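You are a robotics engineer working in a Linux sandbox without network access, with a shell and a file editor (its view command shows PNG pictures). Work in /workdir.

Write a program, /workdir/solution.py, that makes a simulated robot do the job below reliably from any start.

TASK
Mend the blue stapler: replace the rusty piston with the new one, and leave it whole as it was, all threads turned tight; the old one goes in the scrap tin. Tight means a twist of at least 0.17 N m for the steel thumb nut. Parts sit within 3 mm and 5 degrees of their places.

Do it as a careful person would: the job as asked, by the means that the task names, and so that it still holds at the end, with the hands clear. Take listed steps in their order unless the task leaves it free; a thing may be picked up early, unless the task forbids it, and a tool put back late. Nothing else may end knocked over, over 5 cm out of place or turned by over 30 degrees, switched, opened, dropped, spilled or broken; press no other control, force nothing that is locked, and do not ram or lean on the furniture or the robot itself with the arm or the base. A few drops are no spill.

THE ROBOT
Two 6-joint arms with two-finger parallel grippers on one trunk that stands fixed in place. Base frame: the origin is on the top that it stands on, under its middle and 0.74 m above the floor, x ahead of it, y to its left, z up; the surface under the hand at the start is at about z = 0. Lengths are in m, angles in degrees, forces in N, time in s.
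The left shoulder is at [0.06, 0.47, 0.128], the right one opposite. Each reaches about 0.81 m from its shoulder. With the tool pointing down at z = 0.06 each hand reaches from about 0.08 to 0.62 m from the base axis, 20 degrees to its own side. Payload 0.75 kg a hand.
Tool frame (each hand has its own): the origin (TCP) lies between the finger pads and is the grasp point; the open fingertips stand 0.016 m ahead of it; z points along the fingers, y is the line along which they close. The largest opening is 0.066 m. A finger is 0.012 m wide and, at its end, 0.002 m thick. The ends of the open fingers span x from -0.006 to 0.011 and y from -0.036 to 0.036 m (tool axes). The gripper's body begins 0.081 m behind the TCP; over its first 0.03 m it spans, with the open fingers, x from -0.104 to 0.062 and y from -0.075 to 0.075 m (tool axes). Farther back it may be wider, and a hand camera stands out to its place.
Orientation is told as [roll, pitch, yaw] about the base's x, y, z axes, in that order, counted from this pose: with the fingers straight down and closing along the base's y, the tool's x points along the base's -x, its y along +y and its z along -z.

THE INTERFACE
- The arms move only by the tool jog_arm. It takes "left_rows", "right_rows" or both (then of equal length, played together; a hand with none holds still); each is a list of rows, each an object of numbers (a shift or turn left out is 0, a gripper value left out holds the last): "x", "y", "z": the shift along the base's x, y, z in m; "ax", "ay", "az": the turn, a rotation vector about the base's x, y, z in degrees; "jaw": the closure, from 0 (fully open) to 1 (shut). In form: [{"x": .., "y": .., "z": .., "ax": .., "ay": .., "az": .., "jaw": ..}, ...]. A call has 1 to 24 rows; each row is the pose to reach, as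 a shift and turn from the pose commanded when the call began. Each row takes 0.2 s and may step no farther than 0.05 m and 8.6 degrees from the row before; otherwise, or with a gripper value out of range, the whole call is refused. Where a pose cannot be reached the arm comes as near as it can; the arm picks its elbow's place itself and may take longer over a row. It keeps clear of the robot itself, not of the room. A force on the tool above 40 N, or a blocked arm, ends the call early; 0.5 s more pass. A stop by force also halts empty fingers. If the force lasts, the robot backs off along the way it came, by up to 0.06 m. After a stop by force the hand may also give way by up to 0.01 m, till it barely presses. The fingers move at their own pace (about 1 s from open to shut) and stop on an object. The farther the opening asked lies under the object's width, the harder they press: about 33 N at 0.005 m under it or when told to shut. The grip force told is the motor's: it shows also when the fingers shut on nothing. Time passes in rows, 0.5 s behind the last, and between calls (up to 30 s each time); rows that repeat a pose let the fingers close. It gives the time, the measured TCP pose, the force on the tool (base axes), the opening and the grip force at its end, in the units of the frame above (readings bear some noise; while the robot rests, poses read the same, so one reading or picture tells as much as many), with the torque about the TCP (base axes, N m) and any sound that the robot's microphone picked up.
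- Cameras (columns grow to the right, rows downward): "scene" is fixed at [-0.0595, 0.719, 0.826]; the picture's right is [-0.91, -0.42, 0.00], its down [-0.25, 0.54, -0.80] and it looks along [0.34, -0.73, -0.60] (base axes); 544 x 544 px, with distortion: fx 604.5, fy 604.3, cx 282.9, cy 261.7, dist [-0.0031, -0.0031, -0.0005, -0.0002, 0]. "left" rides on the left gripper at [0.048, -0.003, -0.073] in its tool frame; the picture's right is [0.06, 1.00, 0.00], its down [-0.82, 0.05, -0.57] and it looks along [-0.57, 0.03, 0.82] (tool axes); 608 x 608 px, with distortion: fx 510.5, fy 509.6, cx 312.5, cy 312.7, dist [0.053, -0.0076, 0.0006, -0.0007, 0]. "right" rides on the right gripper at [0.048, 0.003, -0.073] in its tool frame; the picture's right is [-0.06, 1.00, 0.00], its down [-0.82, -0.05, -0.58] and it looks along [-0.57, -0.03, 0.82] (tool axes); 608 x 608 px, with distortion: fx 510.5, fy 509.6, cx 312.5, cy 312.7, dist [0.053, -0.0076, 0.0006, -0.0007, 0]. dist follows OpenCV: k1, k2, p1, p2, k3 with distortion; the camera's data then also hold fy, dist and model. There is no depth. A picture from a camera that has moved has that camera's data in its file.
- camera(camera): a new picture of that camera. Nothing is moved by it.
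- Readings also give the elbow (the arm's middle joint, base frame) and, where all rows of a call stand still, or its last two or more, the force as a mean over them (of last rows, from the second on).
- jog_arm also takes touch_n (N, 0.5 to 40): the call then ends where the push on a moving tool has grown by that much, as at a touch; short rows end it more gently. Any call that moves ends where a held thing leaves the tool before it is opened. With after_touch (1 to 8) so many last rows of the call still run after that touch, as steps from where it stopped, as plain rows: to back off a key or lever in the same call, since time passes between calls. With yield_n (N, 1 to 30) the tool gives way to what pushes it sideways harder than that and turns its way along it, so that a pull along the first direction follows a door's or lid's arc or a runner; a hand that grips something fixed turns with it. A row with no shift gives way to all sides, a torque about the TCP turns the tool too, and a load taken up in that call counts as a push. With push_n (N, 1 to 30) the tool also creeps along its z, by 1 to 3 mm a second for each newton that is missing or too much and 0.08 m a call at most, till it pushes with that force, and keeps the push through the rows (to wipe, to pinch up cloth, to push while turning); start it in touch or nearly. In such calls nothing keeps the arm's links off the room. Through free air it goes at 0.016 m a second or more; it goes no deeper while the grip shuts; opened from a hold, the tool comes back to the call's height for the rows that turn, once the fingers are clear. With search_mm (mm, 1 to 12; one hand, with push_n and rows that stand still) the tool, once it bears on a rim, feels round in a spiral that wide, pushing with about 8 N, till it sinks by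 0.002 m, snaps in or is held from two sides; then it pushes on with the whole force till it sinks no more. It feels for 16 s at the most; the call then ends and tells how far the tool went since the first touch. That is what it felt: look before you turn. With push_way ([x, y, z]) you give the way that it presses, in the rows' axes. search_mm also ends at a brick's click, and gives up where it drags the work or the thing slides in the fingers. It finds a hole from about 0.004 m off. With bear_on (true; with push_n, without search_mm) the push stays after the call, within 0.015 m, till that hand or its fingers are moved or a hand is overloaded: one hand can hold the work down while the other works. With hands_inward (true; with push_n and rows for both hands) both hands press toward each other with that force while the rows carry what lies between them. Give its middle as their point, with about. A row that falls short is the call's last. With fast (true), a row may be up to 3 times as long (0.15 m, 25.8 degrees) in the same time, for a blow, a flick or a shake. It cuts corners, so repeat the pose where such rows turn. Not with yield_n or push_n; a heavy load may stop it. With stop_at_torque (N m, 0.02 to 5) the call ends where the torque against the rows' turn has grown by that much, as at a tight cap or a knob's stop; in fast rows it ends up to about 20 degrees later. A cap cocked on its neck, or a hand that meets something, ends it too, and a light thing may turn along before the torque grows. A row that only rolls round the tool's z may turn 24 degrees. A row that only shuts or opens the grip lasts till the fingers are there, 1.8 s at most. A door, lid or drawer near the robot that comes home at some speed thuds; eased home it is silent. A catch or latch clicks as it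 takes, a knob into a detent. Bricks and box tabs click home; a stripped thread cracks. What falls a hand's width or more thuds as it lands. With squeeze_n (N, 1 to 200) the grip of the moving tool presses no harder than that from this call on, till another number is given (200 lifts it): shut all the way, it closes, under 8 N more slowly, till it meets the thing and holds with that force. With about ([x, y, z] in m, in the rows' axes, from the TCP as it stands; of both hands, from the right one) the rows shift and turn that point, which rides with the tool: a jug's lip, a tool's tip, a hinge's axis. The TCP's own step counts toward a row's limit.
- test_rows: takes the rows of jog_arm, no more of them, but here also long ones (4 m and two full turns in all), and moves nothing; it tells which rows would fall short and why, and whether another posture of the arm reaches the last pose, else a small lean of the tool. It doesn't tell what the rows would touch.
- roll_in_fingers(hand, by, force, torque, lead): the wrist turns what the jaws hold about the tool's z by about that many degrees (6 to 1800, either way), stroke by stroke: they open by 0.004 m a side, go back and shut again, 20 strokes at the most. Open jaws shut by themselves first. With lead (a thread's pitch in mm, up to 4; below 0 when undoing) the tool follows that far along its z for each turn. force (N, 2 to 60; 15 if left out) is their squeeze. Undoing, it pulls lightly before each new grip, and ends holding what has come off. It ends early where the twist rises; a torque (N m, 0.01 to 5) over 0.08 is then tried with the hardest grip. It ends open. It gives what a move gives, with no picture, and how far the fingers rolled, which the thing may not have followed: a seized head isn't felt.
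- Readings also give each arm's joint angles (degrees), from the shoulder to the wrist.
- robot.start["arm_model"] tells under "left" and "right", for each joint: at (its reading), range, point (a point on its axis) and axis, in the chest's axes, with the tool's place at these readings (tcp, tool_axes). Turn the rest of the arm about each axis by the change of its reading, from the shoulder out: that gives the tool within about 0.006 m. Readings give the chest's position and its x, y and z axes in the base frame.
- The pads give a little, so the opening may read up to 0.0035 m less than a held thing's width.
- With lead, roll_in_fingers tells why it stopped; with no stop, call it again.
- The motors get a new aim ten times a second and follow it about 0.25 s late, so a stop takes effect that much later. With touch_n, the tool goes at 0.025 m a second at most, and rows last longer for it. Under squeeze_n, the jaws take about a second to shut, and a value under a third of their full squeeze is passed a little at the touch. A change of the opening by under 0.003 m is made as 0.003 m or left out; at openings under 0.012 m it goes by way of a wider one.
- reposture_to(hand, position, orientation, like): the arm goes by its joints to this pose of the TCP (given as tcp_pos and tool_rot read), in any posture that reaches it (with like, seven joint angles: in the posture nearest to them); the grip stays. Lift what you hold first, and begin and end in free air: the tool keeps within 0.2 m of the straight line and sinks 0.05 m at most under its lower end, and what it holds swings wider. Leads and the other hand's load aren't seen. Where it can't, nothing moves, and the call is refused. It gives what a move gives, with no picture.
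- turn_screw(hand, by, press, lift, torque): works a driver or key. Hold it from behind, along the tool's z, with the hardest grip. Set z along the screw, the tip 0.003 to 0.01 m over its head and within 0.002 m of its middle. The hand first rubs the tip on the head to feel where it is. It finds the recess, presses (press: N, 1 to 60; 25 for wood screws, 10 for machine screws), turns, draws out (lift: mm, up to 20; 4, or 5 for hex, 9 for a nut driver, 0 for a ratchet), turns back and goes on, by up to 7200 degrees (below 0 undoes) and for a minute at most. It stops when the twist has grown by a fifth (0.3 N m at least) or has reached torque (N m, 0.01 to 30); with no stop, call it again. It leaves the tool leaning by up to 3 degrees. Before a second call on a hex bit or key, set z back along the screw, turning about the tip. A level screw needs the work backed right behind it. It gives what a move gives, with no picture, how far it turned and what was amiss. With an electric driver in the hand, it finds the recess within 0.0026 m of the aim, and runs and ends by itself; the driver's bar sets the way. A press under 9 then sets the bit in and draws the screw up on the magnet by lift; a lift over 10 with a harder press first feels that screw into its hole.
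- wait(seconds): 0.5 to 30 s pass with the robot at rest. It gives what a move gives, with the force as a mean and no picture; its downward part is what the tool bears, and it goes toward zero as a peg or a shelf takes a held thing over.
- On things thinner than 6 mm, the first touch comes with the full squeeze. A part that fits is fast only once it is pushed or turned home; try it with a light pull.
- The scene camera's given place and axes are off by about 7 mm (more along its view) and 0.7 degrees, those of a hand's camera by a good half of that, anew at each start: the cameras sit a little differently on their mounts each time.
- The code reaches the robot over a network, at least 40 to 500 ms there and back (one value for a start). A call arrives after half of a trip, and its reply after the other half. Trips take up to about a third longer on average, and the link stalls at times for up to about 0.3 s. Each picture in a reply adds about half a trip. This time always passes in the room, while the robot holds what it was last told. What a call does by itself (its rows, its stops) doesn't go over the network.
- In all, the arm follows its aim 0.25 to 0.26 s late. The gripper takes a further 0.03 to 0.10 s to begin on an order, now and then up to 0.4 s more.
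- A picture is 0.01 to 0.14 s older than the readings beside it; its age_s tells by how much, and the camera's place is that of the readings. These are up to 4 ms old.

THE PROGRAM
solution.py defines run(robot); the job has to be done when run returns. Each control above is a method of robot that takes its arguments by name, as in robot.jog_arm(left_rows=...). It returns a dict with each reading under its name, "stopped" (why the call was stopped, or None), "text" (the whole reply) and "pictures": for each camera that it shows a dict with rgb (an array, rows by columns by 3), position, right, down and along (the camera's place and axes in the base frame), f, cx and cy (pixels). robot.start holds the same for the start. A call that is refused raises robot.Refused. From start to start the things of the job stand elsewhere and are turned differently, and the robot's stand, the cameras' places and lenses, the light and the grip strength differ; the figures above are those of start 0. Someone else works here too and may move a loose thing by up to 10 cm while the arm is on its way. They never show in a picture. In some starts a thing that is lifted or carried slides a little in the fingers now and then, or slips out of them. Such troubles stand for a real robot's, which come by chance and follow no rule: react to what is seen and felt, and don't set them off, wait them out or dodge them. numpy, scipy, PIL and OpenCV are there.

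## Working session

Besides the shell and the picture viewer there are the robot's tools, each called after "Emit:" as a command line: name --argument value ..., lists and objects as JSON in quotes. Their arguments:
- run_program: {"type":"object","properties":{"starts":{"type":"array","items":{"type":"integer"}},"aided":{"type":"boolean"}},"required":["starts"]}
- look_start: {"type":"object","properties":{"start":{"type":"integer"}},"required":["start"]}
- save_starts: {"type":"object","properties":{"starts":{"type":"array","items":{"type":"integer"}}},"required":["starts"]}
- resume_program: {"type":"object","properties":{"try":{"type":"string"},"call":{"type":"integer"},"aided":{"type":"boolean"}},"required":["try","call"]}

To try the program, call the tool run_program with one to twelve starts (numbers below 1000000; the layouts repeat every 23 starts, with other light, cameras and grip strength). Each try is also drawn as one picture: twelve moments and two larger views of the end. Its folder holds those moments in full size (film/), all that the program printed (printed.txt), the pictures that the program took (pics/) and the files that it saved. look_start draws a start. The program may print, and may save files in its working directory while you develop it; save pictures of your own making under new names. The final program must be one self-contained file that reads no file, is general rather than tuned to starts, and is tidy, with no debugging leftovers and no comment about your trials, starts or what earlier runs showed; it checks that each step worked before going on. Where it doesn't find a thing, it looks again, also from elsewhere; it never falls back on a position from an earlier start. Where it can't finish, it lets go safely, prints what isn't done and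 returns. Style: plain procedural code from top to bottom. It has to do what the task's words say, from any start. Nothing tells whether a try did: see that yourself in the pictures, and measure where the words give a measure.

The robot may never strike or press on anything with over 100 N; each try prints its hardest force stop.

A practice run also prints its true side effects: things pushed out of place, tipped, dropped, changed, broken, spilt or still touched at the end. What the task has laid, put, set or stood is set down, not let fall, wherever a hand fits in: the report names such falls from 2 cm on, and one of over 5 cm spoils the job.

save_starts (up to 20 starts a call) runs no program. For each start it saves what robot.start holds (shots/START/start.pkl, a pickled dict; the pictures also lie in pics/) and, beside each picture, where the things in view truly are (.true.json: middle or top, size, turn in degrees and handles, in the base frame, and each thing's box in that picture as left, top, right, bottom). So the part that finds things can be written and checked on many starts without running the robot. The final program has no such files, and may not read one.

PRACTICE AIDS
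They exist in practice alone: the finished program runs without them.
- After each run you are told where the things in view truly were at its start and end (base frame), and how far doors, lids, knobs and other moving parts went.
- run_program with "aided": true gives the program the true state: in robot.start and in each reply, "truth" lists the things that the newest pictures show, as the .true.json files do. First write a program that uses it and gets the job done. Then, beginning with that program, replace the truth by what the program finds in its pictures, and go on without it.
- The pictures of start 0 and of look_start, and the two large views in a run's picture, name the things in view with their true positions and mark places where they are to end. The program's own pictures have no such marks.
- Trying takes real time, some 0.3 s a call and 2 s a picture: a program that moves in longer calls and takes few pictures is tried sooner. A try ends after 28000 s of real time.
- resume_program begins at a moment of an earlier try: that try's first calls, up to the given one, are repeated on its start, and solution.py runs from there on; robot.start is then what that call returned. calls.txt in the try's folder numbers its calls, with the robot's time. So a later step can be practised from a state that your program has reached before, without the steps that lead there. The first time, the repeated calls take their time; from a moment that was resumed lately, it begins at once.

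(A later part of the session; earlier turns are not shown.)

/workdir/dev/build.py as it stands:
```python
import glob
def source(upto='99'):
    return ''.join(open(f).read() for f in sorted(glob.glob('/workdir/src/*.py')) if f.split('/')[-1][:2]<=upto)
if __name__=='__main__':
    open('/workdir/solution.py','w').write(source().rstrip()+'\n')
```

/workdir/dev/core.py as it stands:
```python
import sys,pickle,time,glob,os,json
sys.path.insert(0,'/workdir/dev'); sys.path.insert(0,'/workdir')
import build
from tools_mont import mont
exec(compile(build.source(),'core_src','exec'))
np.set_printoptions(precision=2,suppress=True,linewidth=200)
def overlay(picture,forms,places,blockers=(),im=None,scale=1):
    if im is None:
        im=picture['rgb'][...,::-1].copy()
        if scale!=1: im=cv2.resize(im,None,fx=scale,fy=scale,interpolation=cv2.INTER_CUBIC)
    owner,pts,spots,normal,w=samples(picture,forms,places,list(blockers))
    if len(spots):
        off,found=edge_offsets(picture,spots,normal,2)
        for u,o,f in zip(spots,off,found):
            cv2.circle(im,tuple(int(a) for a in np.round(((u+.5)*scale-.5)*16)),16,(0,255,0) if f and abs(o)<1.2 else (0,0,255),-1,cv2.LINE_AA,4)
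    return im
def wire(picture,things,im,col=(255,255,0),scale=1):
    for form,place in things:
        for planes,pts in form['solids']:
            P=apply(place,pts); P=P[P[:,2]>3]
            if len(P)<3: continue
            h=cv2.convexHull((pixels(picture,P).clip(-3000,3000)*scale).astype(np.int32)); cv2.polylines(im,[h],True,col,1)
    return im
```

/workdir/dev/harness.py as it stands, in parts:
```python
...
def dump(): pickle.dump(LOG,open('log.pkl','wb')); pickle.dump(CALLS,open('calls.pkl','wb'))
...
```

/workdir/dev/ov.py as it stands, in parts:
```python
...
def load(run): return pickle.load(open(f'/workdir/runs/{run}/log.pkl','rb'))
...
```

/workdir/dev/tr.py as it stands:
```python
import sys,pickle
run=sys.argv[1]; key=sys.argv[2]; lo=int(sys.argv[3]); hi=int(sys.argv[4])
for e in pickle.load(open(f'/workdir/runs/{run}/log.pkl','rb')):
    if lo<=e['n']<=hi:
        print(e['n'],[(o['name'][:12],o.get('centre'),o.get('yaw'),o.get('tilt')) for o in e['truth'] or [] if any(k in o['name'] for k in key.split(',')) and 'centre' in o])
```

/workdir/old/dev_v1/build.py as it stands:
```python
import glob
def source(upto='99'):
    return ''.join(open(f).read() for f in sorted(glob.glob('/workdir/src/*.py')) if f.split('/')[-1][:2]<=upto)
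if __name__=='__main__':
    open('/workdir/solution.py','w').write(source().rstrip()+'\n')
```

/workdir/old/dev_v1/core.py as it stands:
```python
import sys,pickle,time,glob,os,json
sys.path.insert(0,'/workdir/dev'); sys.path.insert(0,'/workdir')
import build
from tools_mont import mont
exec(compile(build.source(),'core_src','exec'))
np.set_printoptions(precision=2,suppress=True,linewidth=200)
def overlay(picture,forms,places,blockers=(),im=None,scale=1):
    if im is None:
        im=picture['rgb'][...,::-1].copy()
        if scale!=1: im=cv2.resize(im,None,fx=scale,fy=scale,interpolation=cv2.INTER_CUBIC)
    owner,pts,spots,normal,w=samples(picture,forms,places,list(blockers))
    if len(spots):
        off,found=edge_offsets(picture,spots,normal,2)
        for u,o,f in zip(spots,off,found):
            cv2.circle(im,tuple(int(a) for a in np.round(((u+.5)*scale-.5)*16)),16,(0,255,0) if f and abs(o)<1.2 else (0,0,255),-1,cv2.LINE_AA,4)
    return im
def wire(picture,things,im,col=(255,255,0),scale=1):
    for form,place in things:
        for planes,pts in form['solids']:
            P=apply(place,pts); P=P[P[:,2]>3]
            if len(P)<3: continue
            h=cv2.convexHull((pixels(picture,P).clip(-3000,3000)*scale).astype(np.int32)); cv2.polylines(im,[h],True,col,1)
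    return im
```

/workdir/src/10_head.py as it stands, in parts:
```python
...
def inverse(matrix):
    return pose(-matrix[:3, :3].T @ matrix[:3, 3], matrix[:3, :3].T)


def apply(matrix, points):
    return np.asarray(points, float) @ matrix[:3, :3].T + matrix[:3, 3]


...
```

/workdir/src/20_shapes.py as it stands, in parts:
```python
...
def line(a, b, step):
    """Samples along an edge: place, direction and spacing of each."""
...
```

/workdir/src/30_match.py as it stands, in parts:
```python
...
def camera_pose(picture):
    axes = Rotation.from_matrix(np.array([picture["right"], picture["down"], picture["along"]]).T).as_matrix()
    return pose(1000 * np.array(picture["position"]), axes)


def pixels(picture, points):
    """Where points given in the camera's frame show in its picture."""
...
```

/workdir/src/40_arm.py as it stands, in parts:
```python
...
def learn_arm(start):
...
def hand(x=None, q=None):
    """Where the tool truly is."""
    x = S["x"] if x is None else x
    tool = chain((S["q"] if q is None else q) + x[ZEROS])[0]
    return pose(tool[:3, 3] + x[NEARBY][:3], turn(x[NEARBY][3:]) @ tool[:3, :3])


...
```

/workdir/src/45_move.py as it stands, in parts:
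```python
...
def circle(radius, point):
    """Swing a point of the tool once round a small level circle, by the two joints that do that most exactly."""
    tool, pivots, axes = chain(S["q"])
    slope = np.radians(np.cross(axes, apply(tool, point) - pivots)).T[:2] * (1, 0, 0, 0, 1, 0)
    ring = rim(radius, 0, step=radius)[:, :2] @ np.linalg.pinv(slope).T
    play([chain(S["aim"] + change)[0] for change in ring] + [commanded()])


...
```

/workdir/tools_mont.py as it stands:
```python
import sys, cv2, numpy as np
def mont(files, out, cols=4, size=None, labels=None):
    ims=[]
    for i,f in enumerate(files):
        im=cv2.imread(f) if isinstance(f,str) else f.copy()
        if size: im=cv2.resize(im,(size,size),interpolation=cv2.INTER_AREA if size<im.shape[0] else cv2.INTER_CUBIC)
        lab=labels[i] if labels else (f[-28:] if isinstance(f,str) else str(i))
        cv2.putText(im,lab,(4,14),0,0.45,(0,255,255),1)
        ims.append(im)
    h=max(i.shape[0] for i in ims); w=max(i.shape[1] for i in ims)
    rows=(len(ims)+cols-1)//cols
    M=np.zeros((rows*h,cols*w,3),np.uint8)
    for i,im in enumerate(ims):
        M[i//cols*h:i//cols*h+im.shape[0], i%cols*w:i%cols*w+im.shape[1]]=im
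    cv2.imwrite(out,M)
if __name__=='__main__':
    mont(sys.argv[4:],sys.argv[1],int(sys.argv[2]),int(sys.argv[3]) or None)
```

View /workdir/tmp/a.png

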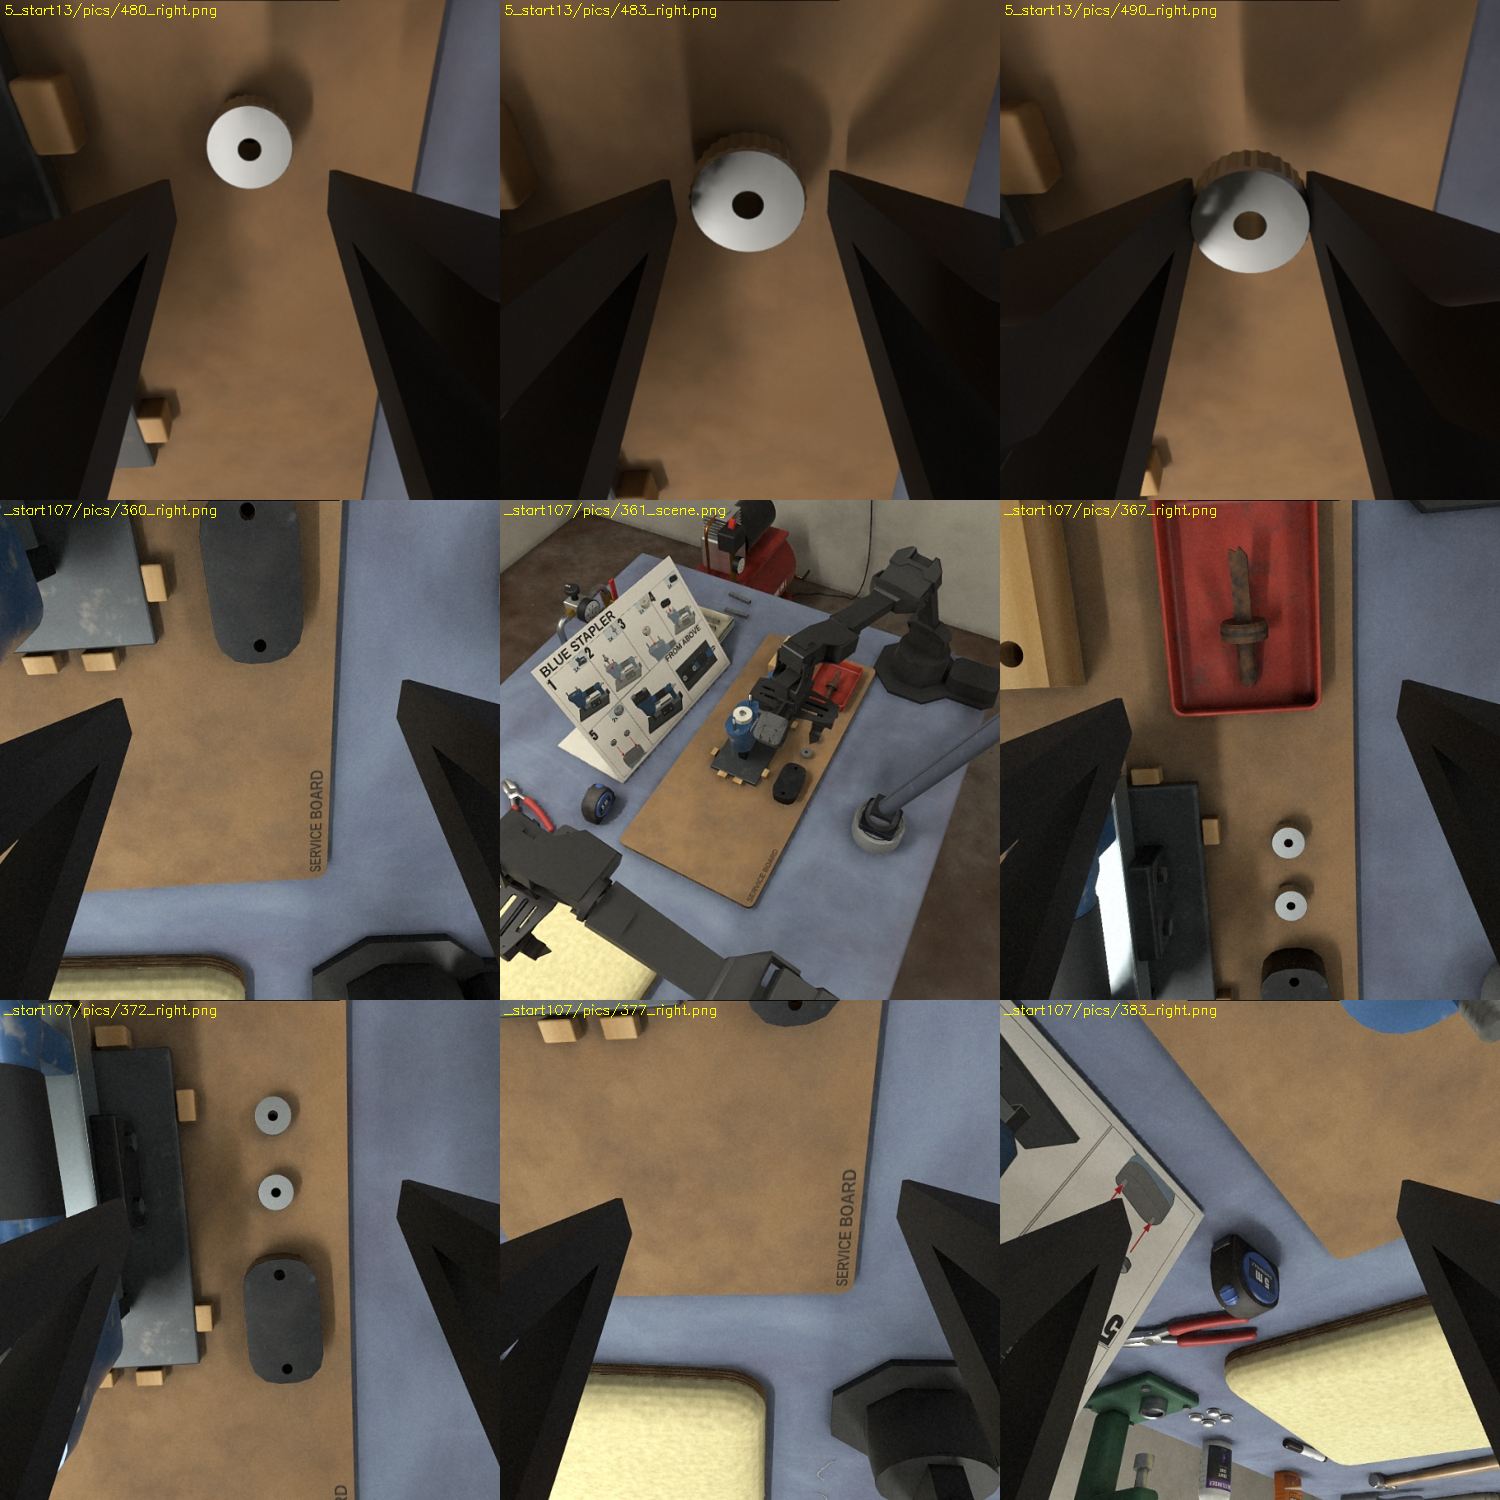

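```bash
cd /workdir; python3 - <<'E'
import pickle,glob,numpy as np
for run in sorted(glob.glob('runs/026*'))+sorted(glob.glob('runs/025*')):
    L=pickle.load(open(run+'/log.pkl','rb'))
    C=pickle.load(open(run+'/calls.pkl','rb'))
    tins=set(); 
    for c in C:
        for o in c['r'].get('truth') or []:
            if 'tin' in o['name'] and 'centre' in o: tins.add((tuple(o['centre']),o['yaw']))
    print(run,tins)
    if run[-3:] in('109','112'):
        last=None
        for c in C:
            t=sorted(tuple(o['centre']) for o in c['r'].get('truth') or [] if 'nut' in o['name'] and 'centre' in o and o['centre'][2]<0.03)
            if t and c['n']>300 : print('  ',c['n'],c['name'],c['r'].get('clock'),t)
E
grep -n '=====\|> come_to\|< come_to' runs/026_start109/printed.txt | tail -8 | cut -c1-100;  grep -n '=====\|> come_to\|< come_to' runs/026_start112/printed.txt | tail -8| cut -c1-100
```

```text
runs/026_start101 {((0.225, -0.315, 0.025), -90.0)}
runs/026_start102 {((0.225, -0.315, 0.025), -90.0)}
runs/026_start103 {((0.225, -0.315, 0.025), -90.0)}
runs/026_start104 {((0.225, -0.315, 0.025), -90.0)}
runs/026_start105 {((0.275, -0.315, 0.025), -90.0)}
runs/026_start106 {((0.225, -0.315, 0.025), -90.0)}
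runs/026_start107 {((0.225, -0.315, 0.025), -90.0)}
runs/026_start108 {((0.225, -0.315, 0.025), -90.0)}
runs/026_start109 {((0.275, -0.315, 0.025), -90.0)}
   301 camera None [(0.25, -0.149, 0.019), (0.251, -0.098, 0.019)]
   302 jog_arm 451.2 [(0.25, -0.149, 0.019), (0.251, -0.098, 0.019)]
   303 jog_arm 453.2 [(0.25, -0.149, 0.019), (0.251, -0.098, 0.019)]
   304 jog_arm 454.3 [(0.25, -0.149, 0.019), (0.251, -0.098, 0.019)]
   305 jog_arm 455.6 [(0.25, -0.149, 0.019), (0.251, -0.098, 0.019)]
   306 wait 456.8 [(0.25, -0.149, 0.019), (0.251, -0.098, 0.019)]
   307 camera None [(0.25, -0.149, 0.019), (0.251, -0.098, 0.019)]
   308 jog_arm 458.7 [(0.25, -0.149, 0.019), (0.251, -0.098, 0.019)]
   309 jog_arm 460.6 [(0.25, -0.149, 0.019), (0.251, -0.098, 0.019)]
   310 jog_arm 462.8 [(0.25, -0.149, 0.019), (0.251, -0.098, 0.019)]
   311 wait 464.0 [(0.25, -0.149, 0.019), (0.251, -0.098, 0.019)]
   312 camera None [(0.25, -0.149, 0.019), (0.251, -0.098, 0.019)]
   313 jog_arm 466.4 [(0.25, -0.149, 0.019), (0.251, -0.098, 0.019)]
   314 wait 467.6 [(0.25, -0.149, 0.019), (0.251, -0.098, 0.019)]
   315 camera None [(0.25, -0.149, 0.019), (0.251, -0.098, 0.019)]
   316 jog_arm 470.0 [(0.25, -0.149, 0.019), (0.251, -0.098, 0.019)]
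   317 jog_arm 472.1 [(0.25, -0.149, 0.019), (0.251, -0.098, 0.019)]
   318 wait 473.2 [(0.25, -0.149, 0.019), (0.251, -0.098, 0.019)]
   319 camera None [(0.25, -0.149, 0.019), (0.251, -0.098, 0.019)]
   320 jog_arm 475.9 [(0.25, -0.149, 0.019), (0.251, -0.098, 0.019)]
   321 jog_arm 477.8 [(0.25, -0.149, 0.019), (0.251, -0.098, 0.019)]
   322 wait 478.9 [(0.25, -0.149, 0.019), (0.251, -0.098, 0.019)]
   323 camera None [(0.25, -0.149, 0.019), (0.251, -0.098, 0.019)]
   324 jog_arm 480.5 [(0.25, -0.149, 0.019), (0.251, -0.098, 0.019)]
   325 wait 481.7 [(0.25, -0.149, 0.019), (0.251, -0.098, 0.019)]
   326 camera None [(0.25, -0.149, 0.019), (0.251, -0.098, 0.019)]
   327 jog_arm 483.3 [(0.25, -0.149, 0.019), (0.251, -0.098, 0.019)]
   328 jog_arm 484.4 [(0.25, -0.149, 0.019), (0.251, -0.098, 0.019)]
   329 jog_arm 485.5 [(0.25, -0.149, 0.019), (0.251, -0.098, 0.019)]
   330 jog_arm 486.6 [(0.25, -0.149, 0.019), (0.251, -0.098, 0.019)]
   331 jog_arm 487.6 [(0.25, -0.149, 0.019), (0.251, -0.098, 0.019)]
   332 jog_arm 488.7 [(0.25, -0.149, 0.019), (0.251, -0.098, 0.019)]
   333 jog_arm 489.8 [(0.25, -0.149, 0.019), (0.251, -0.098, 0.019)]
   334 jog_arm 490.9 [(0.25, -0.149, 0.019), (0.251, -0.098, 0.019)]
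   335 jog_arm 492.8 [(0.25, -0.149, 0.019), (0.251, -0.098, 0.019)]
   336 jog_arm 494.4 [(0.25, -0.149, 0.019), (0.251, -0.098, 0.019)]
   337 jog_arm 495.5 [(0.25, -0.149, 0.019), (0.251, -0.098, 0.019)]
   338 jog_arm 496.8 [(0.25, -0.149, 0.019), (0.251, -0.098, 0.019)]
   339 wait 497.9 [(0.25, -0.149, 0.019), (0.251, -0.098, 0.019)]
   340 camera None [(0.25, -0.149, 0.019), (0.251, -0.098, 0.019)]
   341 jog_arm 500.0 [(0.25, -0.149, 0.019), (0.251, -0.098, 0.019)]
   342 jog_arm 501.9 [(0.25, -0.149, 0.019), (0.251, -0.098, 0.019)]
   343 jog_arm 504.2 [(0.25, -0.149, 0.019), (0.251, -0.098, 0.019)]
   344 wait 505.3 [(0.25, -0.149, 0.019), (0.251, -0.098, 0.019)]
   345 camera None [(0.25, -0.149, 0.019), (0.251, -0.098, 0.019)]
   346 jog_arm 507.9 [(0.25, -0.149, 0.019), (0.251, -0.098, 0.019)]
   347 wait 509.1 [(0.25, -0.149, 0.019), (0.251, -0.098, 0.019)]
   348 camera None [(0.25, -0.149, 0.019), (0.251, -0.098, 0.019)]
   349 jog_arm 510.9 [(0.25, -0.149, 0.019), (0.251, -0.098, 0.019)]
   350 jog_arm 512.0 [(0.25, -0.149, 0.019), (0.251, -0.098, 0.019)]
   351 jog_arm 513.1 [(0.25, -0.149, 0.019), (0.251, -0.098, 0.019)]
   352 jog_arm 514.1 [(0.25, -0.149, 0.019), (0.251, -0.098, 0.019)]
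   353 jog_arm 515.8 [(0.25, -0.149, 0.019), (0.251, -0.098, 0.019)]
   354 jog_arm 517.9 [(0.25, -0.149, 0.019)]
   355 wait 519.0 [(0.25, -0.149, 0.019)]
   356 camera None [(0.25, -0.149, 0.019)]
   357 jog_arm 521.9 [(0.25, -0.149, 0.019)]
   358 jog_arm 524.0 [(0.25, -0.149, 0.019)]
   359 wait 525.2 [(0.25, -0.149, 0.019)]
   360 camera None [(0.25, -0.149, 0.019)]
   361 jog_arm 526.8 [(0.25, -0.149, 0.019)]
   362 wait 528.0 [(0.25, -0.149, 0.019)]
   363 camera None [(0.25, -0.149, 0.019)]
   364 jog_arm 529.6 [(0.25, -0.149, 0.019)]
   365 jog_arm 530.7 [(0.25, -0.149, 0.019)]
   366 jog_arm 531.8 [(0.25, -0.149, 0.019)]
   367 jog_arm 532.8 [(0.25, -0.149, 0.019)]
   368 jog_arm 533.9 [(0.25, -0.149, 0.019)]
   369 jog_arm 535.0 [(0.25, -0.149, 0.019)]
   370 jog_arm 536.1 [(0.25, -0.149, 0.019)]
   371 jog_arm 537.8 [(0.25, -0.149, 0.019)]
   372 jog_arm 541.0 [(0.25, -0.149, 0.019)]
   373 jog_arm 542.7 [(0.25, -0.149, 0.019)]
   374 jog_arm 546.0 [(0.25, -0.149, 0.019)]
   375 jog_arm 547.0 [(0.25, -0.149, 0.019)]
   376 jog_arm 548.1 [(0.25, -0.149, 0.019)]
   377 jog_arm 549.6 [(0.25, -0.149, 0.019)]
   378 wait 550.8 [(0.25, -0.149, 0.019)]
   379 camera None [(0.25, -0.149, 0.019)]
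   380 jog_arm 552.5 [(0.25, -0.149, 0.019)]
   381 wait 553.7 [(0.25, -0.149, 0.019)]
   382 camera None [(0.25, -0.149, 0.019)]
   383 jog_arm 556.1 [(0.25, -0.149, 0.019)]
   384 wait 557.3 [(0.25, -0.149, 0.019)]
   385 camera None [(0.25, -0.149, 0.019)]
   386 jog_arm 559.1 [(0.25, -0.149, 0.019)]
   387 jog_arm 560.1 [(0.25, -0.149, 0.019)]
   388 jog_arm 561.2 [(0.25, -0.149, 0.019)]
   389 jog_arm 563.5 [(0.25, -0.149, 0.019)]
   390 wait 564.6 [(0.25, -0.149, 0.019)]
   391 camera None [(0.25, -0.149, 0.019)]
   392 jog_arm 567.0 [(0.25, -0.149, 0.019)]
   393 jog_arm 571.5 [(0.25, -0.149, 0.019)]
   394 jog_arm 572.6 [(0.25, -0.149, 0.019)]
   395 jog_arm 576.2 [(0.25, -0.149, 0.019)]
   396 wait 577.5 [(0.25, -0.149, 0.019)]
   397 camera None [(0.25, -0.149, 0.019)]
   398 jog_arm 579.7 [(0.25, -0.149, 0.019)]
   399 jog_arm 583.3 [(0.25, -0.149, 0.019)]
   400 jog_arm 584.4 [(0.25, -0.149, 0.019)]
   401 jog_arm 588.2 [(0.25, -0.149, 0.019)]
   402 wait 589.4 [(0.25, -0.149, 0.019)]
   403 camera None [(0.25, -0.149, 0.019)]
   404 jog_arm 591.8 [(0.25, -0.149, 0.019)]
   405 jog_arm 596.4 [(0.25, -0.149, 0.019)]
   406 jog_arm 597.5 [(0.25, -0.149, 0.019)]
   407 jog_arm 601.2 [(0.25, -0.149, 0.019)]
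   408 wait 602.4 [(0.25, -0.149, 0.019)]
   409 camera None [(0.25, -0.149, 0.019)]
   410 jog_arm 604.2 [(0.25, -0.149, 0.019)]
   411 jog_arm 605.9 [(0.25, -0.149, 0.019)]
   412 jog_arm 610.1 [(0.25, -0.149, 0.019)]
   413 jog_arm 611.1 [(0.25, -0.149, 0.019)]
   414 jog_arm 615.0 [(0.25, -0.149, 0.019)]
   415 wait 616.1 [(0.25, -0.149, 0.019)]
   416 camera None [(0.25, -0.149, 0.019)]
   417 jog_arm 618.6 [(0.25, -0.149, 0.019)]
   418 jog_arm 622.7 [(0.25, -0.149, 0.019)]
   419 jog_arm 623.7 [(0.25, -0.149, 0.019)]
   420 jog_arm 627.4 [(0.25, -0.149, 0.019)]
   421 wait 628.5 [(0.25, -0.149, 0.019)]
   422 camera None [(0.25, -0.149, 0.019)]
   423 jog_arm 630.4 [(0.25, -0.149, 0.019)]
   424 jog_arm 631.9 [(0.25, -0.149, 0.019)]
   425 jog_arm 636.0 [(0.25, -0.149, 0.019)]
   426 jog_arm 637.0 [(0.25, -0.149, 0.019)]
   427 jog_arm 640.7 [(0.25, -0.149, 0.019)]
   428 wait 641.8 [(0.25, -0.149, 0.019)]
   429 camera None [(0.25, -0.149, 0.019)]
   430 jog_arm 643.7 [(0.25, -0.149, 0.019)]
   431 jog_arm 645.3 [(0.25, -0.149, 0.019)]
   432 jog_arm 648.4 [(0.25, -0.149, 0.019)]
   433 jog_arm 649.5 [(0.25, -0.149, 0.019)]
   434 reposture_to 650.4 [(0.25, -0.149, 0.019)]
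   435 jog_arm 651.4 [(0.25, -0.149, 0.019)]
   436 wait 652.6 [(0.25, -0.149, 0.019)]
   437 camera None [(0.25, -0.149, 0.019)]
   438 jog_arm 654.5 [(0.25, -0.149, 0.019)]
   439 jog_arm 655.7 [(0.25, -0.149, 0.019)]
   440 jog_arm 656.6 [(0.25, -0.149, 0.019)]
   441 jog_arm 657.5 [(0.25, -0.149, 0.019)]
   442 jog_arm 658.3 [(0.25, -0.149, 0.019)]
   443 jog_arm 659.2 [(0.25, -0.149, 0.019)]
   444 jog_arm 660.1 [(0.25, -0.149, 0.019)]
   445 jog_arm 661.0 [(0.25, -0.149, 0.019)]
   446 jog_arm 662.0 [(0.25, -0.149, 0.019)]
   447 jog_arm 663.0 [(0.25, -0.149, 0.019)]
   448 wait 664.2 [(0.25, -0.149, 0.019)]
   449 camera None [(0.25, -0.149, 0.019)]
   450 jog_arm 666.2 [(0.25, -0.149, 0.019)]
   451 jog_arm 667.0 [(0.25, -0.149, 0.019)]
   452 jog_arm 667.9 [(0.25, -0.149, 0.019)]
   453 jog_arm 668.8 [(0.25, -0.149, 0.019)]
   454 jog_arm 669.7 [(0.25, -0.149, 0.019)]
   455 jog_arm 670.5 [(0.25, -0.149, 0.019)]
   456 jog_arm 671.6 [(0.25, -0.149, 0.019)]
   457 jog_arm 673.1 [(0.25, -0.149, 0.019)]
   458 jog_arm 674.0 [(0.25, -0.149, 0.019)]
   459 wait 675.1 [(0.25, -0.149, 0.019)]
   460 camera None [(0.25, -0.149, 0.019)]
   461 jog_arm 678.0 [(0.25, -0.149, 0.019)]
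   462 jog_arm 680.3 [(0.27, -0.211, 0.019)]
   463 wait 681.4 [(0.272, -0.219, 0.019)]
   464 camera None [(0.272, -0.219, 0.019)]
   465 jog_arm 683.3 [(0.272, -0.219, 0.019)]
   466 wait 684.4 [(0.272, -0.219, 0.019)]
   467 camera None [(0.272, -0.219, 0.019)]
   473 camera None [(0.272, -0.219, 0.019)]
   474 jog_arm 692.8 [(0.272, -0.219, 0.019)]
   475 jog_arm 694.9 [(0.272, -0.219, 0.019)]
   476 jog_arm 696.0 [(0.272, -0.219, 0.019)]
   477 wait 697.1 [(0.272, -0.219, 0.019)]
   478 camera None [(0.272, -0.219, 0.019)]
   479 jog_arm 698.8 [(0.272, -0.219, 0.019)]
   480 jog_arm 700.7 [(0.272, -0.219, 0.019)]
   481 jog_arm 701.8 [(0.272, -0.219, 0.019)]
   482 wait 702.9 [(0.272, -0.219, 0.019)]
runs/026_start110 {((0.225, -0.315, 0.025), -90.0)}
runs/026_start111 {((0.225, -0.315, 0.025), -90.0)}
runs/026_start112 {((0.225, -0.315, 0.025), -90.0)}
   301 jog_arm 455.6 [(0.199, -0.098, 0.019), (0.2, -0.149, 0.019)]
   302 jog_arm 457.5 [(0.199, -0.098, 0.019), (0.2, -0.149, 0.019)]
   303 jog_arm 459.8 [(0.199, -0.098, 0.019), (0.2, -0.149, 0.019)]
   304 wait 461.0 [(0.199, -0.098, 0.019), (0.2, -0.149, 0.019)]
   305 camera None [(0.199, -0.098, 0.019), (0.2, -0.149, 0.019)]
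   306 jog_arm 463.4 [(0.199, -0.098, 0.019), (0.2, -0.149, 0.019)]
   307 wait 464.6 [(0.199, -0.098, 0.019), (0.2, -0.149, 0.019)]
   308 camera None [(0.199, -0.098, 0.019), (0.2, -0.149, 0.019)]
   309 jog_arm 466.2 [(0.199, -0.098, 0.019), (0.2, -0.149, 0.019)]
   310 jog_arm 467.2 [(0.199, -0.098, 0.019), (0.2, -0.149, 0.019)]
   311 jog_arm 468.3 [(0.199, -0.098, 0.019), (0.2, -0.149, 0.019)]
   312 jog_arm 469.4 [(0.199, -0.098, 0.019), (0.2, -0.149, 0.019)]
   313 jog_arm 471.1 [(0.199, -0.098, 0.019), (0.2, -0.149, 0.019)]
   314 jog_arm 473.1 [(0.199, -0.098, 0.019), (0.2, -0.149, 0.019)]
   315 wait 474.4 [(0.199, -0.098, 0.019), (0.2, -0.149, 0.019)]
   316 camera None [(0.199, -0.098, 0.019), (0.2, -0.149, 0.019)]
   317 jog_arm 477.0 [(0.199, -0.098, 0.019), (0.2, -0.149, 0.019)]
   318 jog_arm 479.0 [(0.199, -0.098, 0.019), (0.2, -0.149, 0.019)]
   319 wait 480.2 [(0.199, -0.098, 0.019), (0.2, -0.149, 0.019)]
   320 camera None [(0.199, -0.098, 0.019), (0.2, -0.149, 0.019)]
   321 jog_arm 481.8 [(0.199, -0.098, 0.019), (0.2, -0.149, 0.019)]
   322 wait 482.9 [(0.199, -0.098, 0.019), (0.2, -0.149, 0.019)]
   323 camera None [(0.199, -0.098, 0.019), (0.2, -0.149, 0.019)]
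   324 jog_arm 484.5 [(0.199, -0.098, 0.019), (0.2, -0.149, 0.019)]
   325 jog_arm 485.7 [(0.199, -0.098, 0.019), (0.2, -0.149, 0.019)]
   326 jog_arm 487.4 [(0.199, -0.098, 0.019), (0.2, -0.149, 0.019)]
   327 jog_arm 489.3 [(0.199, -0.098, 0.019), (0.2, -0.149, 0.019)]
   328 jog_arm 491.0 [(0.199, -0.098, 0.019), (0.2, -0.149, 0.019)]
   329 jog_arm 492.1 [(0.199, -0.098, 0.019), (0.2, -0.149, 0.019)]
   330 jog_arm 493.3 [(0.199, -0.098, 0.019), (0.2, -0.149, 0.019)]
   331 wait 494.5 [(0.199, -0.098, 0.019), (0.2, -0.149, 0.019)]
   332 camera None [(0.199, -0.098, 0.019), (0.2, -0.149, 0.019)]
   333 jog_arm 496.4 [(0.199, -0.098, 0.019), (0.2, -0.149, 0.019)]
   334 jog_arm 498.3 [(0.199, -0.098, 0.019), (0.2, -0.149, 0.019)]
   335 jog_arm 500.6 [(0.199, -0.098, 0.019), (0.2, -0.149, 0.019)]
   336 wait 501.8 [(0.199, -0.098, 0.019), (0.2, -0.149, 0.019)]
   337 camera None [(0.199, -0.098, 0.019), (0.2, -0.149, 0.019)]
   338 jog_arm 504.4 [(0.199, -0.098, 0.019), (0.2, -0.149, 0.019)]
   339 wait 505.5 [(0.199, -0.098, 0.019), (0.2, -0.149, 0.019)]
   340 camera None [(0.199, -0.098, 0.019), (0.2, -0.149, 0.019)]
   341 jog_arm 507.1 [(0.199, -0.098, 0.019), (0.2, -0.149, 0.019)]
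   342 jog_arm 508.2 [(0.199, -0.098, 0.019), (0.2, -0.149, 0.019)]
   343 jog_arm 509.9 [(0.199, -0.098, 0.019), (0.2, -0.149, 0.019)]
   344 jog_arm 512.1 [(0.2, -0.149, 0.019)]
   345 wait 513.2 [(0.2, -0.149, 0.019)]
   346 camera None [(0.2, -0.149, 0.019)]
   347 jog_arm 516.1 [(0.2, -0.149, 0.019)]
   348 jog_arm 518.2 [(0.2, -0.149, 0.019)]
   349 wait 519.3 [(0.2, -0.149, 0.019)]
   350 camera None [(0.2, -0.149, 0.019)]
   351 jog_arm 521.1 [(0.2, -0.149, 0.019)]
   352 wait 522.3 [(0.2, -0.149, 0.019)]
   353 camera None [(0.2, -0.149, 0.019)]
   354 jog_arm 524.0 [(0.2, -0.149, 0.019)]
   355 jog_arm 525.1 [(0.2, -0.149, 0.019)]
   356 jog_arm 526.4 [(0.2, -0.149, 0.019)]
   357 wait 527.5 [(0.2, -0.149, 0.019)]
   358 camera None [(0.2, -0.149, 0.019)]
   359 jog_arm 529.3 [(0.2, -0.149, 0.019)]
   360 wait 530.4 [(0.2, -0.149, 0.019)]
   361 camera None [(0.2, -0.149, 0.019)]
   362 jog_arm 532.7 [(0.2, -0.149, 0.019)]
   363 wait 533.9 [(0.2, -0.149, 0.019)]
   364 camera None [(0.2, -0.149, 0.019)]
   365 jog_arm 535.6 [(0.2, -0.149, 0.019)]
   366 jog_arm 536.7 [(0.2, -0.149, 0.019)]
   367 jog_arm 539.1 [(0.2, -0.149, 0.019)]
   368 wait 540.2 [(0.2, -0.149, 0.019)]
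   369 camera None [(0.2, -0.149, 0.019)]
   370 jog_arm 542.0 [(0.2, -0.149, 0.019)]
   371 jog_arm 543.1 [(0.2, -0.149, 0.019)]
   372 jog_arm 544.2 [(0.2, -0.149, 0.019)]
   373 jog_arm 545.9 [(0.2, -0.149, 0.019)]
   374 jog_arm 549.6 [(0.2, -0.149, 0.019)]
   375 jog_arm 550.7 [(0.2, -0.149, 0.019)]
   376 jog_arm 554.3 [(0.2, -0.149, 0.019)]
   377 wait 555.5 [(0.2, -0.149, 0.019)]
   378 camera None [(0.2, -0.149, 0.019)]
   379 jog_arm 557.8 [(0.2, -0.149, 0.019)]
   380 jog_arm 561.4 [(0.2, -0.149, 0.019)]
   381 jog_arm 562.5 [(0.2, -0.149, 0.019)]
   382 jog_arm 566.2 [(0.2, -0.149, 0.019)]
   383 wait 567.4 [(0.2, -0.149, 0.019)]
   384 camera None [(0.2, -0.149, 0.019)]
   385 jog_arm 569.0 [(0.2, -0.149, 0.019)]
   386 jog_arm 570.1 [(0.2, -0.149, 0.019)]
   387 jog_arm 571.7 [(0.2, -0.149, 0.019)]
   388 jog_arm 575.5 [(0.2, -0.149, 0.019)]
   389 jog_arm 576.6 [(0.2, -0.149, 0.019)]
   390 jog_arm 580.3 [(0.2, -0.149, 0.019)]
   391 wait 581.5 [(0.2, -0.149, 0.019)]
   392 camera None [(0.2, -0.149, 0.019)]
   393 jog_arm 583.2 [(0.2, -0.149, 0.019)]
   394 jog_arm 584.3 [(0.2, -0.149, 0.019)]
   395 jog_arm 586.1 [(0.2, -0.149, 0.019)]
   396 jog_arm 589.8 [(0.2, -0.149, 0.019)]
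   397 jog_arm 590.8 [(0.2, -0.149, 0.019)]
   398 jog_arm 594.5 [(0.2, -0.149, 0.019)]
   399 wait 595.6 [(0.2, -0.149, 0.019)]
   400 camera None [(0.2, -0.149, 0.019)]
   401 jog_arm 598.0 [(0.2, -0.149, 0.019)]
   402 jog_arm 601.7 [(0.2, -0.149, 0.019)]
   403 jog_arm 602.8 [(0.2, -0.149, 0.019)]
   404 jog_arm 606.5 [(0.2, -0.149, 0.019)]
   405 wait 607.7 [(0.2, -0.149, 0.019)]
   406 camera None [(0.2, -0.149, 0.019)]
   407 jog_arm 609.4 [(0.2, -0.149, 0.019)]
   408 jog_arm 610.9 [(0.2, -0.149, 0.019)]
   409 jog_arm 614.5 [(0.2, -0.149, 0.019)]
   410 jog_arm 615.6 [(0.2, -0.149, 0.019)]
   411 jog_arm 619.3 [(0.2, -0.149, 0.019)]
   412 wait 620.4 [(0.2, -0.149, 0.019)]
   413 camera None [(0.2, -0.149, 0.019)]
   414 jog_arm 622.2 [(0.2, -0.149, 0.019)]
   415 jog_arm 623.8 [(0.2, -0.149, 0.019)]
   416 jog_arm 627.7 [(0.2, -0.149, 0.019)]
   417 jog_arm 628.8 [(0.2, -0.149, 0.019)]
   418 reposture_to 629.7 [(0.2, -0.149, 0.019)]
   419 jog_arm 632.0 [(0.2, -0.149, 0.019)]
   420 wait 633.2 [(0.2, -0.149, 0.019)]
   421 camera None [(0.2, -0.149, 0.019)]
   422 jog_arm 634.9 [(0.2, -0.149, 0.019)]
   423 jog_arm 636.0 [(0.2, -0.149, 0.019)]
   424 jog_arm 637.1 [(0.2, -0.149, 0.019)]
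   425 jog_arm 638.8 [(0.2, -0.149, 0.019)]
   426 jog_arm 639.7 [(0.2, -0.149, 0.019)]
   427 jog_arm 640.6 [(0.2, -0.149, 0.019)]
   428 jog_arm 641.5 [(0.2, -0.149, 0.019)]
   429 jog_arm 642.3 [(0.2, -0.149, 0.019)]
   430 jog_arm 643.4 [(0.2, -0.149, 0.019)]
   431 jog_arm 644.9 [(0.2, -0.149, 0.019)]
   432 jog_arm 645.8 [(0.2, -0.149, 0.019)]
   433 wait 647.0 [(0.2, -0.149, 0.019)]
   434 camera None [(0.2, -0.149, 0.019)]
   435 jog_arm 649.8 [(0.2, -0.149, 0.019)]
   436 jog_arm 652.1 [(0.2, -0.211, 0.019)]
   437 wait 653.3 [(0.2, -0.211, 0.019)]
   438 camera None [(0.2, -0.211, 0.019)]
   439 jog_arm 655.2 [(0.2, -0.211, 0.019)]
   440 wait 656.4 [(0.2, -0.211, 0.019)]
   441 camera None [(0.2, -0.211, 0.019)]
   447 camera None [(0.2, -0.211, 0.019)]
   448 jog_arm 664.8 [(0.2, -0.211, 0.019)]
   449 jog_arm 666.9 [(0.2, -0.211, 0.019)]
   450 jog_arm 668.0 [(0.2, -0.211, 0.019)]
   451 wait 669.1 [(0.2, -0.211, 0.019)]
   452 camera None [(0.2, -0.211, 0.019)]
   453 jog_arm 671.6 [(0.2, -0.211, 0.019)]
   454 jog_arm 672.7 [(0.2, -0.211, 0.019)]
   455 wait 673.9 [(0.2, -0.211, 0.019)]
runs/025_start13 {((0.275, -0.315, 0.025), -90.0)}
runs/025_start5 {((0.225, -0.315, 0.025), -90.0)}
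291:#340 t498  ===== put_on far nut
292:#340 t498  > come_to far nut
298:#352 t514  < come_to far nut  tips [-117.8  -65.9   17.5] lean [ 0.2 11.4] w 33.6 F [0.5, 1.2, -
329:#379 t551   > come_to far nut 0
333:#388 t561   < come_to far nut 0  tips [ -0.4  34.7 192.8] lean [5.9 9.2] w 33.9 F [-5.0, -7.9, -
385:#460 t675  ===== put_on near nut
386:#460 t675  > come_to near nut
395:    say('=====',step.__name__,name); step(name); checkpoint('s%d'%k)
292:#332 t494  ===== put_on far nut
293:#332 t494  > come_to far nut
299:#342 t508  < come_to far nut  tips [-120.5  -66.2   17.5] lean [0.  4.5] w 34.3 F [-0.2, 0.6, 0.
326:#358 t528   > come_to far nut 0
330:#366 t537   < come_to far nut 0  tips [  0.1  33.9 190.2] lean [1.7 3.3] w 34.0 F [2.9, 4.2, 1.0
372:#434 t647  ===== put_on near nut
373:#434 t647  > come_to near nut
382:    say('=====',step.__name__,name); step(name); checkpoint('s%d'%k)
```

```bash
cd /workdir; cat > dev/t_body.py <<'E'
from core import *
import core
ims=[]
def draw(pic,tool,half=95,scale=5):
    cam=camera_pose(pic); V=inverse(cam)@tool
    c=pixels(pic,apply(V,(0,0,-70)))
    x0,y0=int(c[0])-half,int(c[1])-half
    im=cv2.copyMakeBorder(pic['rgb'][...,::-1],200,200,200,200,0)[y0+200:y0+200+2*half,x0+200:x0+200+2*half]
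    im=np.uint8(255*(cv2.resize(im,None,fx=scale/1.5,fy=scale/1.5,interpolation=cv2.INTER_CUBIC)/255.)**0.55)
    P=lambda p:tuple(int(a) for a in (pixels(pic,apply(V,p))-(x0,y0))*scale/1.5)
    for z in (-81,-111):
        k=[(-104,-75,z),(62,-75,z),(62,75,z),(-104,75,z)]
        for a,b in zip(k,k[1:]+k[:1]): cv2.line(im,P(a),P(b),(0,255,255),1)
    cv2.circle(im,P((48,3,-73)),4,(0,0,255),-1); cv2.circle(im,P((0,0,0)),4,(0,255,0),-1)
    for s in(-1,1): cv2.circle(im,P((3,33*s,16.5)),3,(255,0,0),-1)
    return im
for n in (0,3,8,11):
    s=pickle.load(open(f'/workdir/shots/{n}/start.pkl','rb')); learn_arm(s); ims.append(draw(s['pictures']['scene'],S['tool']))
for run in ('026_start107','026_start109'):
    e=[e for e in pickle.load(open(f'/workdir/runs/{run}/log.pkl','rb')) if e['cam']=='scene'][0]
    S.update(e['S']); ims.append(draw(e['pic'],hand()))
mont(ims,'/workdir/tmp/a.png',3)
E
cd dev; python3 t_body.py; python3 tr.py 026_start101 rusty 240 246
```

```text
241 [('rusty piston', [0.223, -0.304, 0.034], 59.0, 108)]
246 []
```

View /workdir/tmp/a.png

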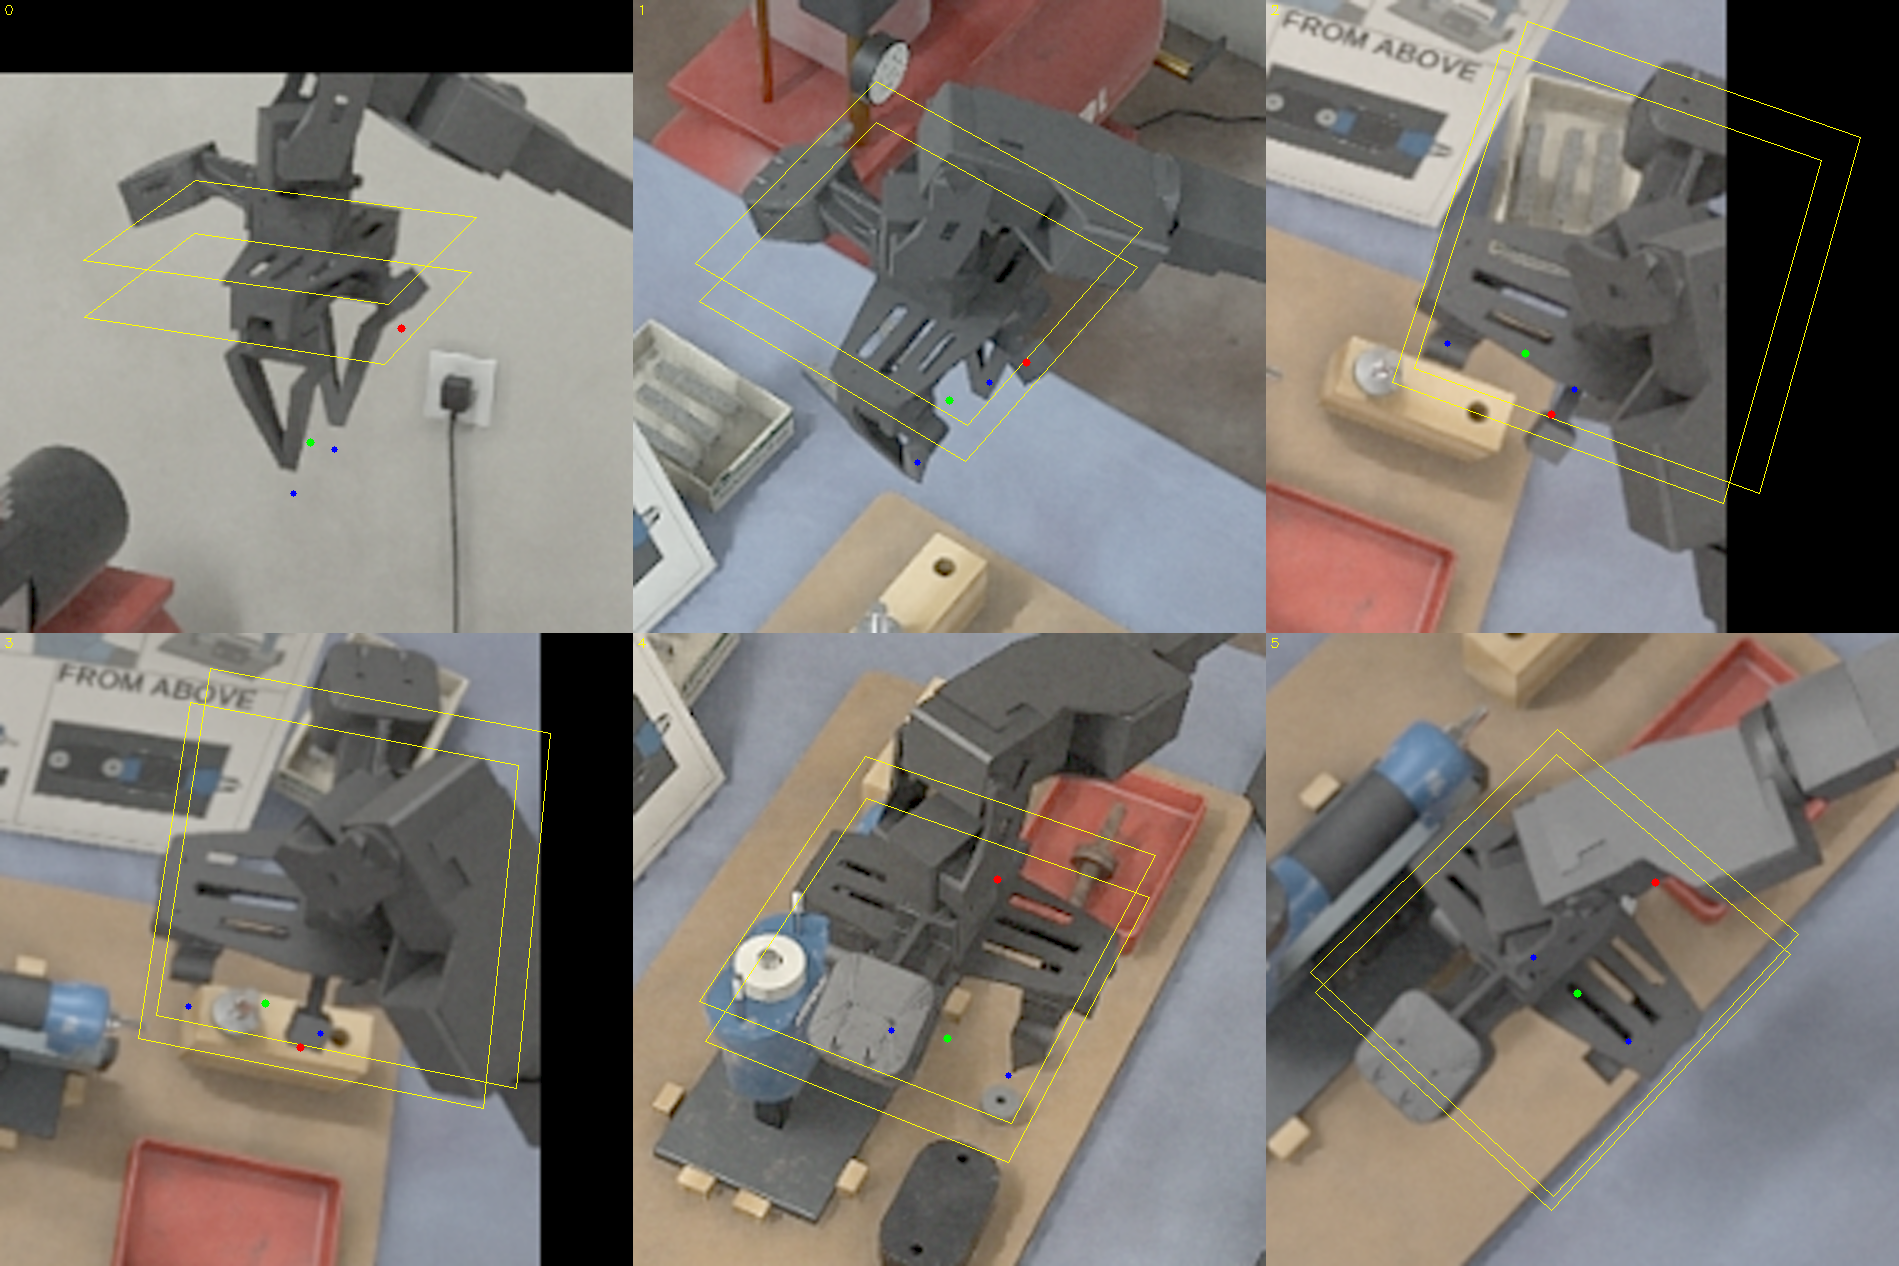

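```bash
cd /workdir; cat > dev/t_blade.py <<'E'
from core import *
ims=[];labs=[];out=[]
for run in ['025_start5','025_start13']+[f'026_start{n}' for n in range(101,113)]:
    L=[e for e in pickle.load(open(f'/workdir/runs/{run}/log.pkl','rb')) if e['S']['held']=='new piston']
    for e in L[:3]:
        t=[o for o in e['truth'] if 'new p' in o['name']]
        e['run']=run; out.append(e)
        im=e['pic']['rgb'][0:230,190:420,::-1]
        ims.append(cv2.resize(im,None,fx=1.15,fy=1.15,interpolation=cv2.INTER_CUBIC)); labs.append(f"{run[-3:]} {e['n']} {t[0].get('yaw') if t else ''}")
pickle.dump(out,open('/workdir/tmp/blades.pkl','wb'))
mont(ims,'/workdir/tmp/a.png',6,None,labs)
E
cd dev; python3 t_blade.py
```

```text
(no output)
```

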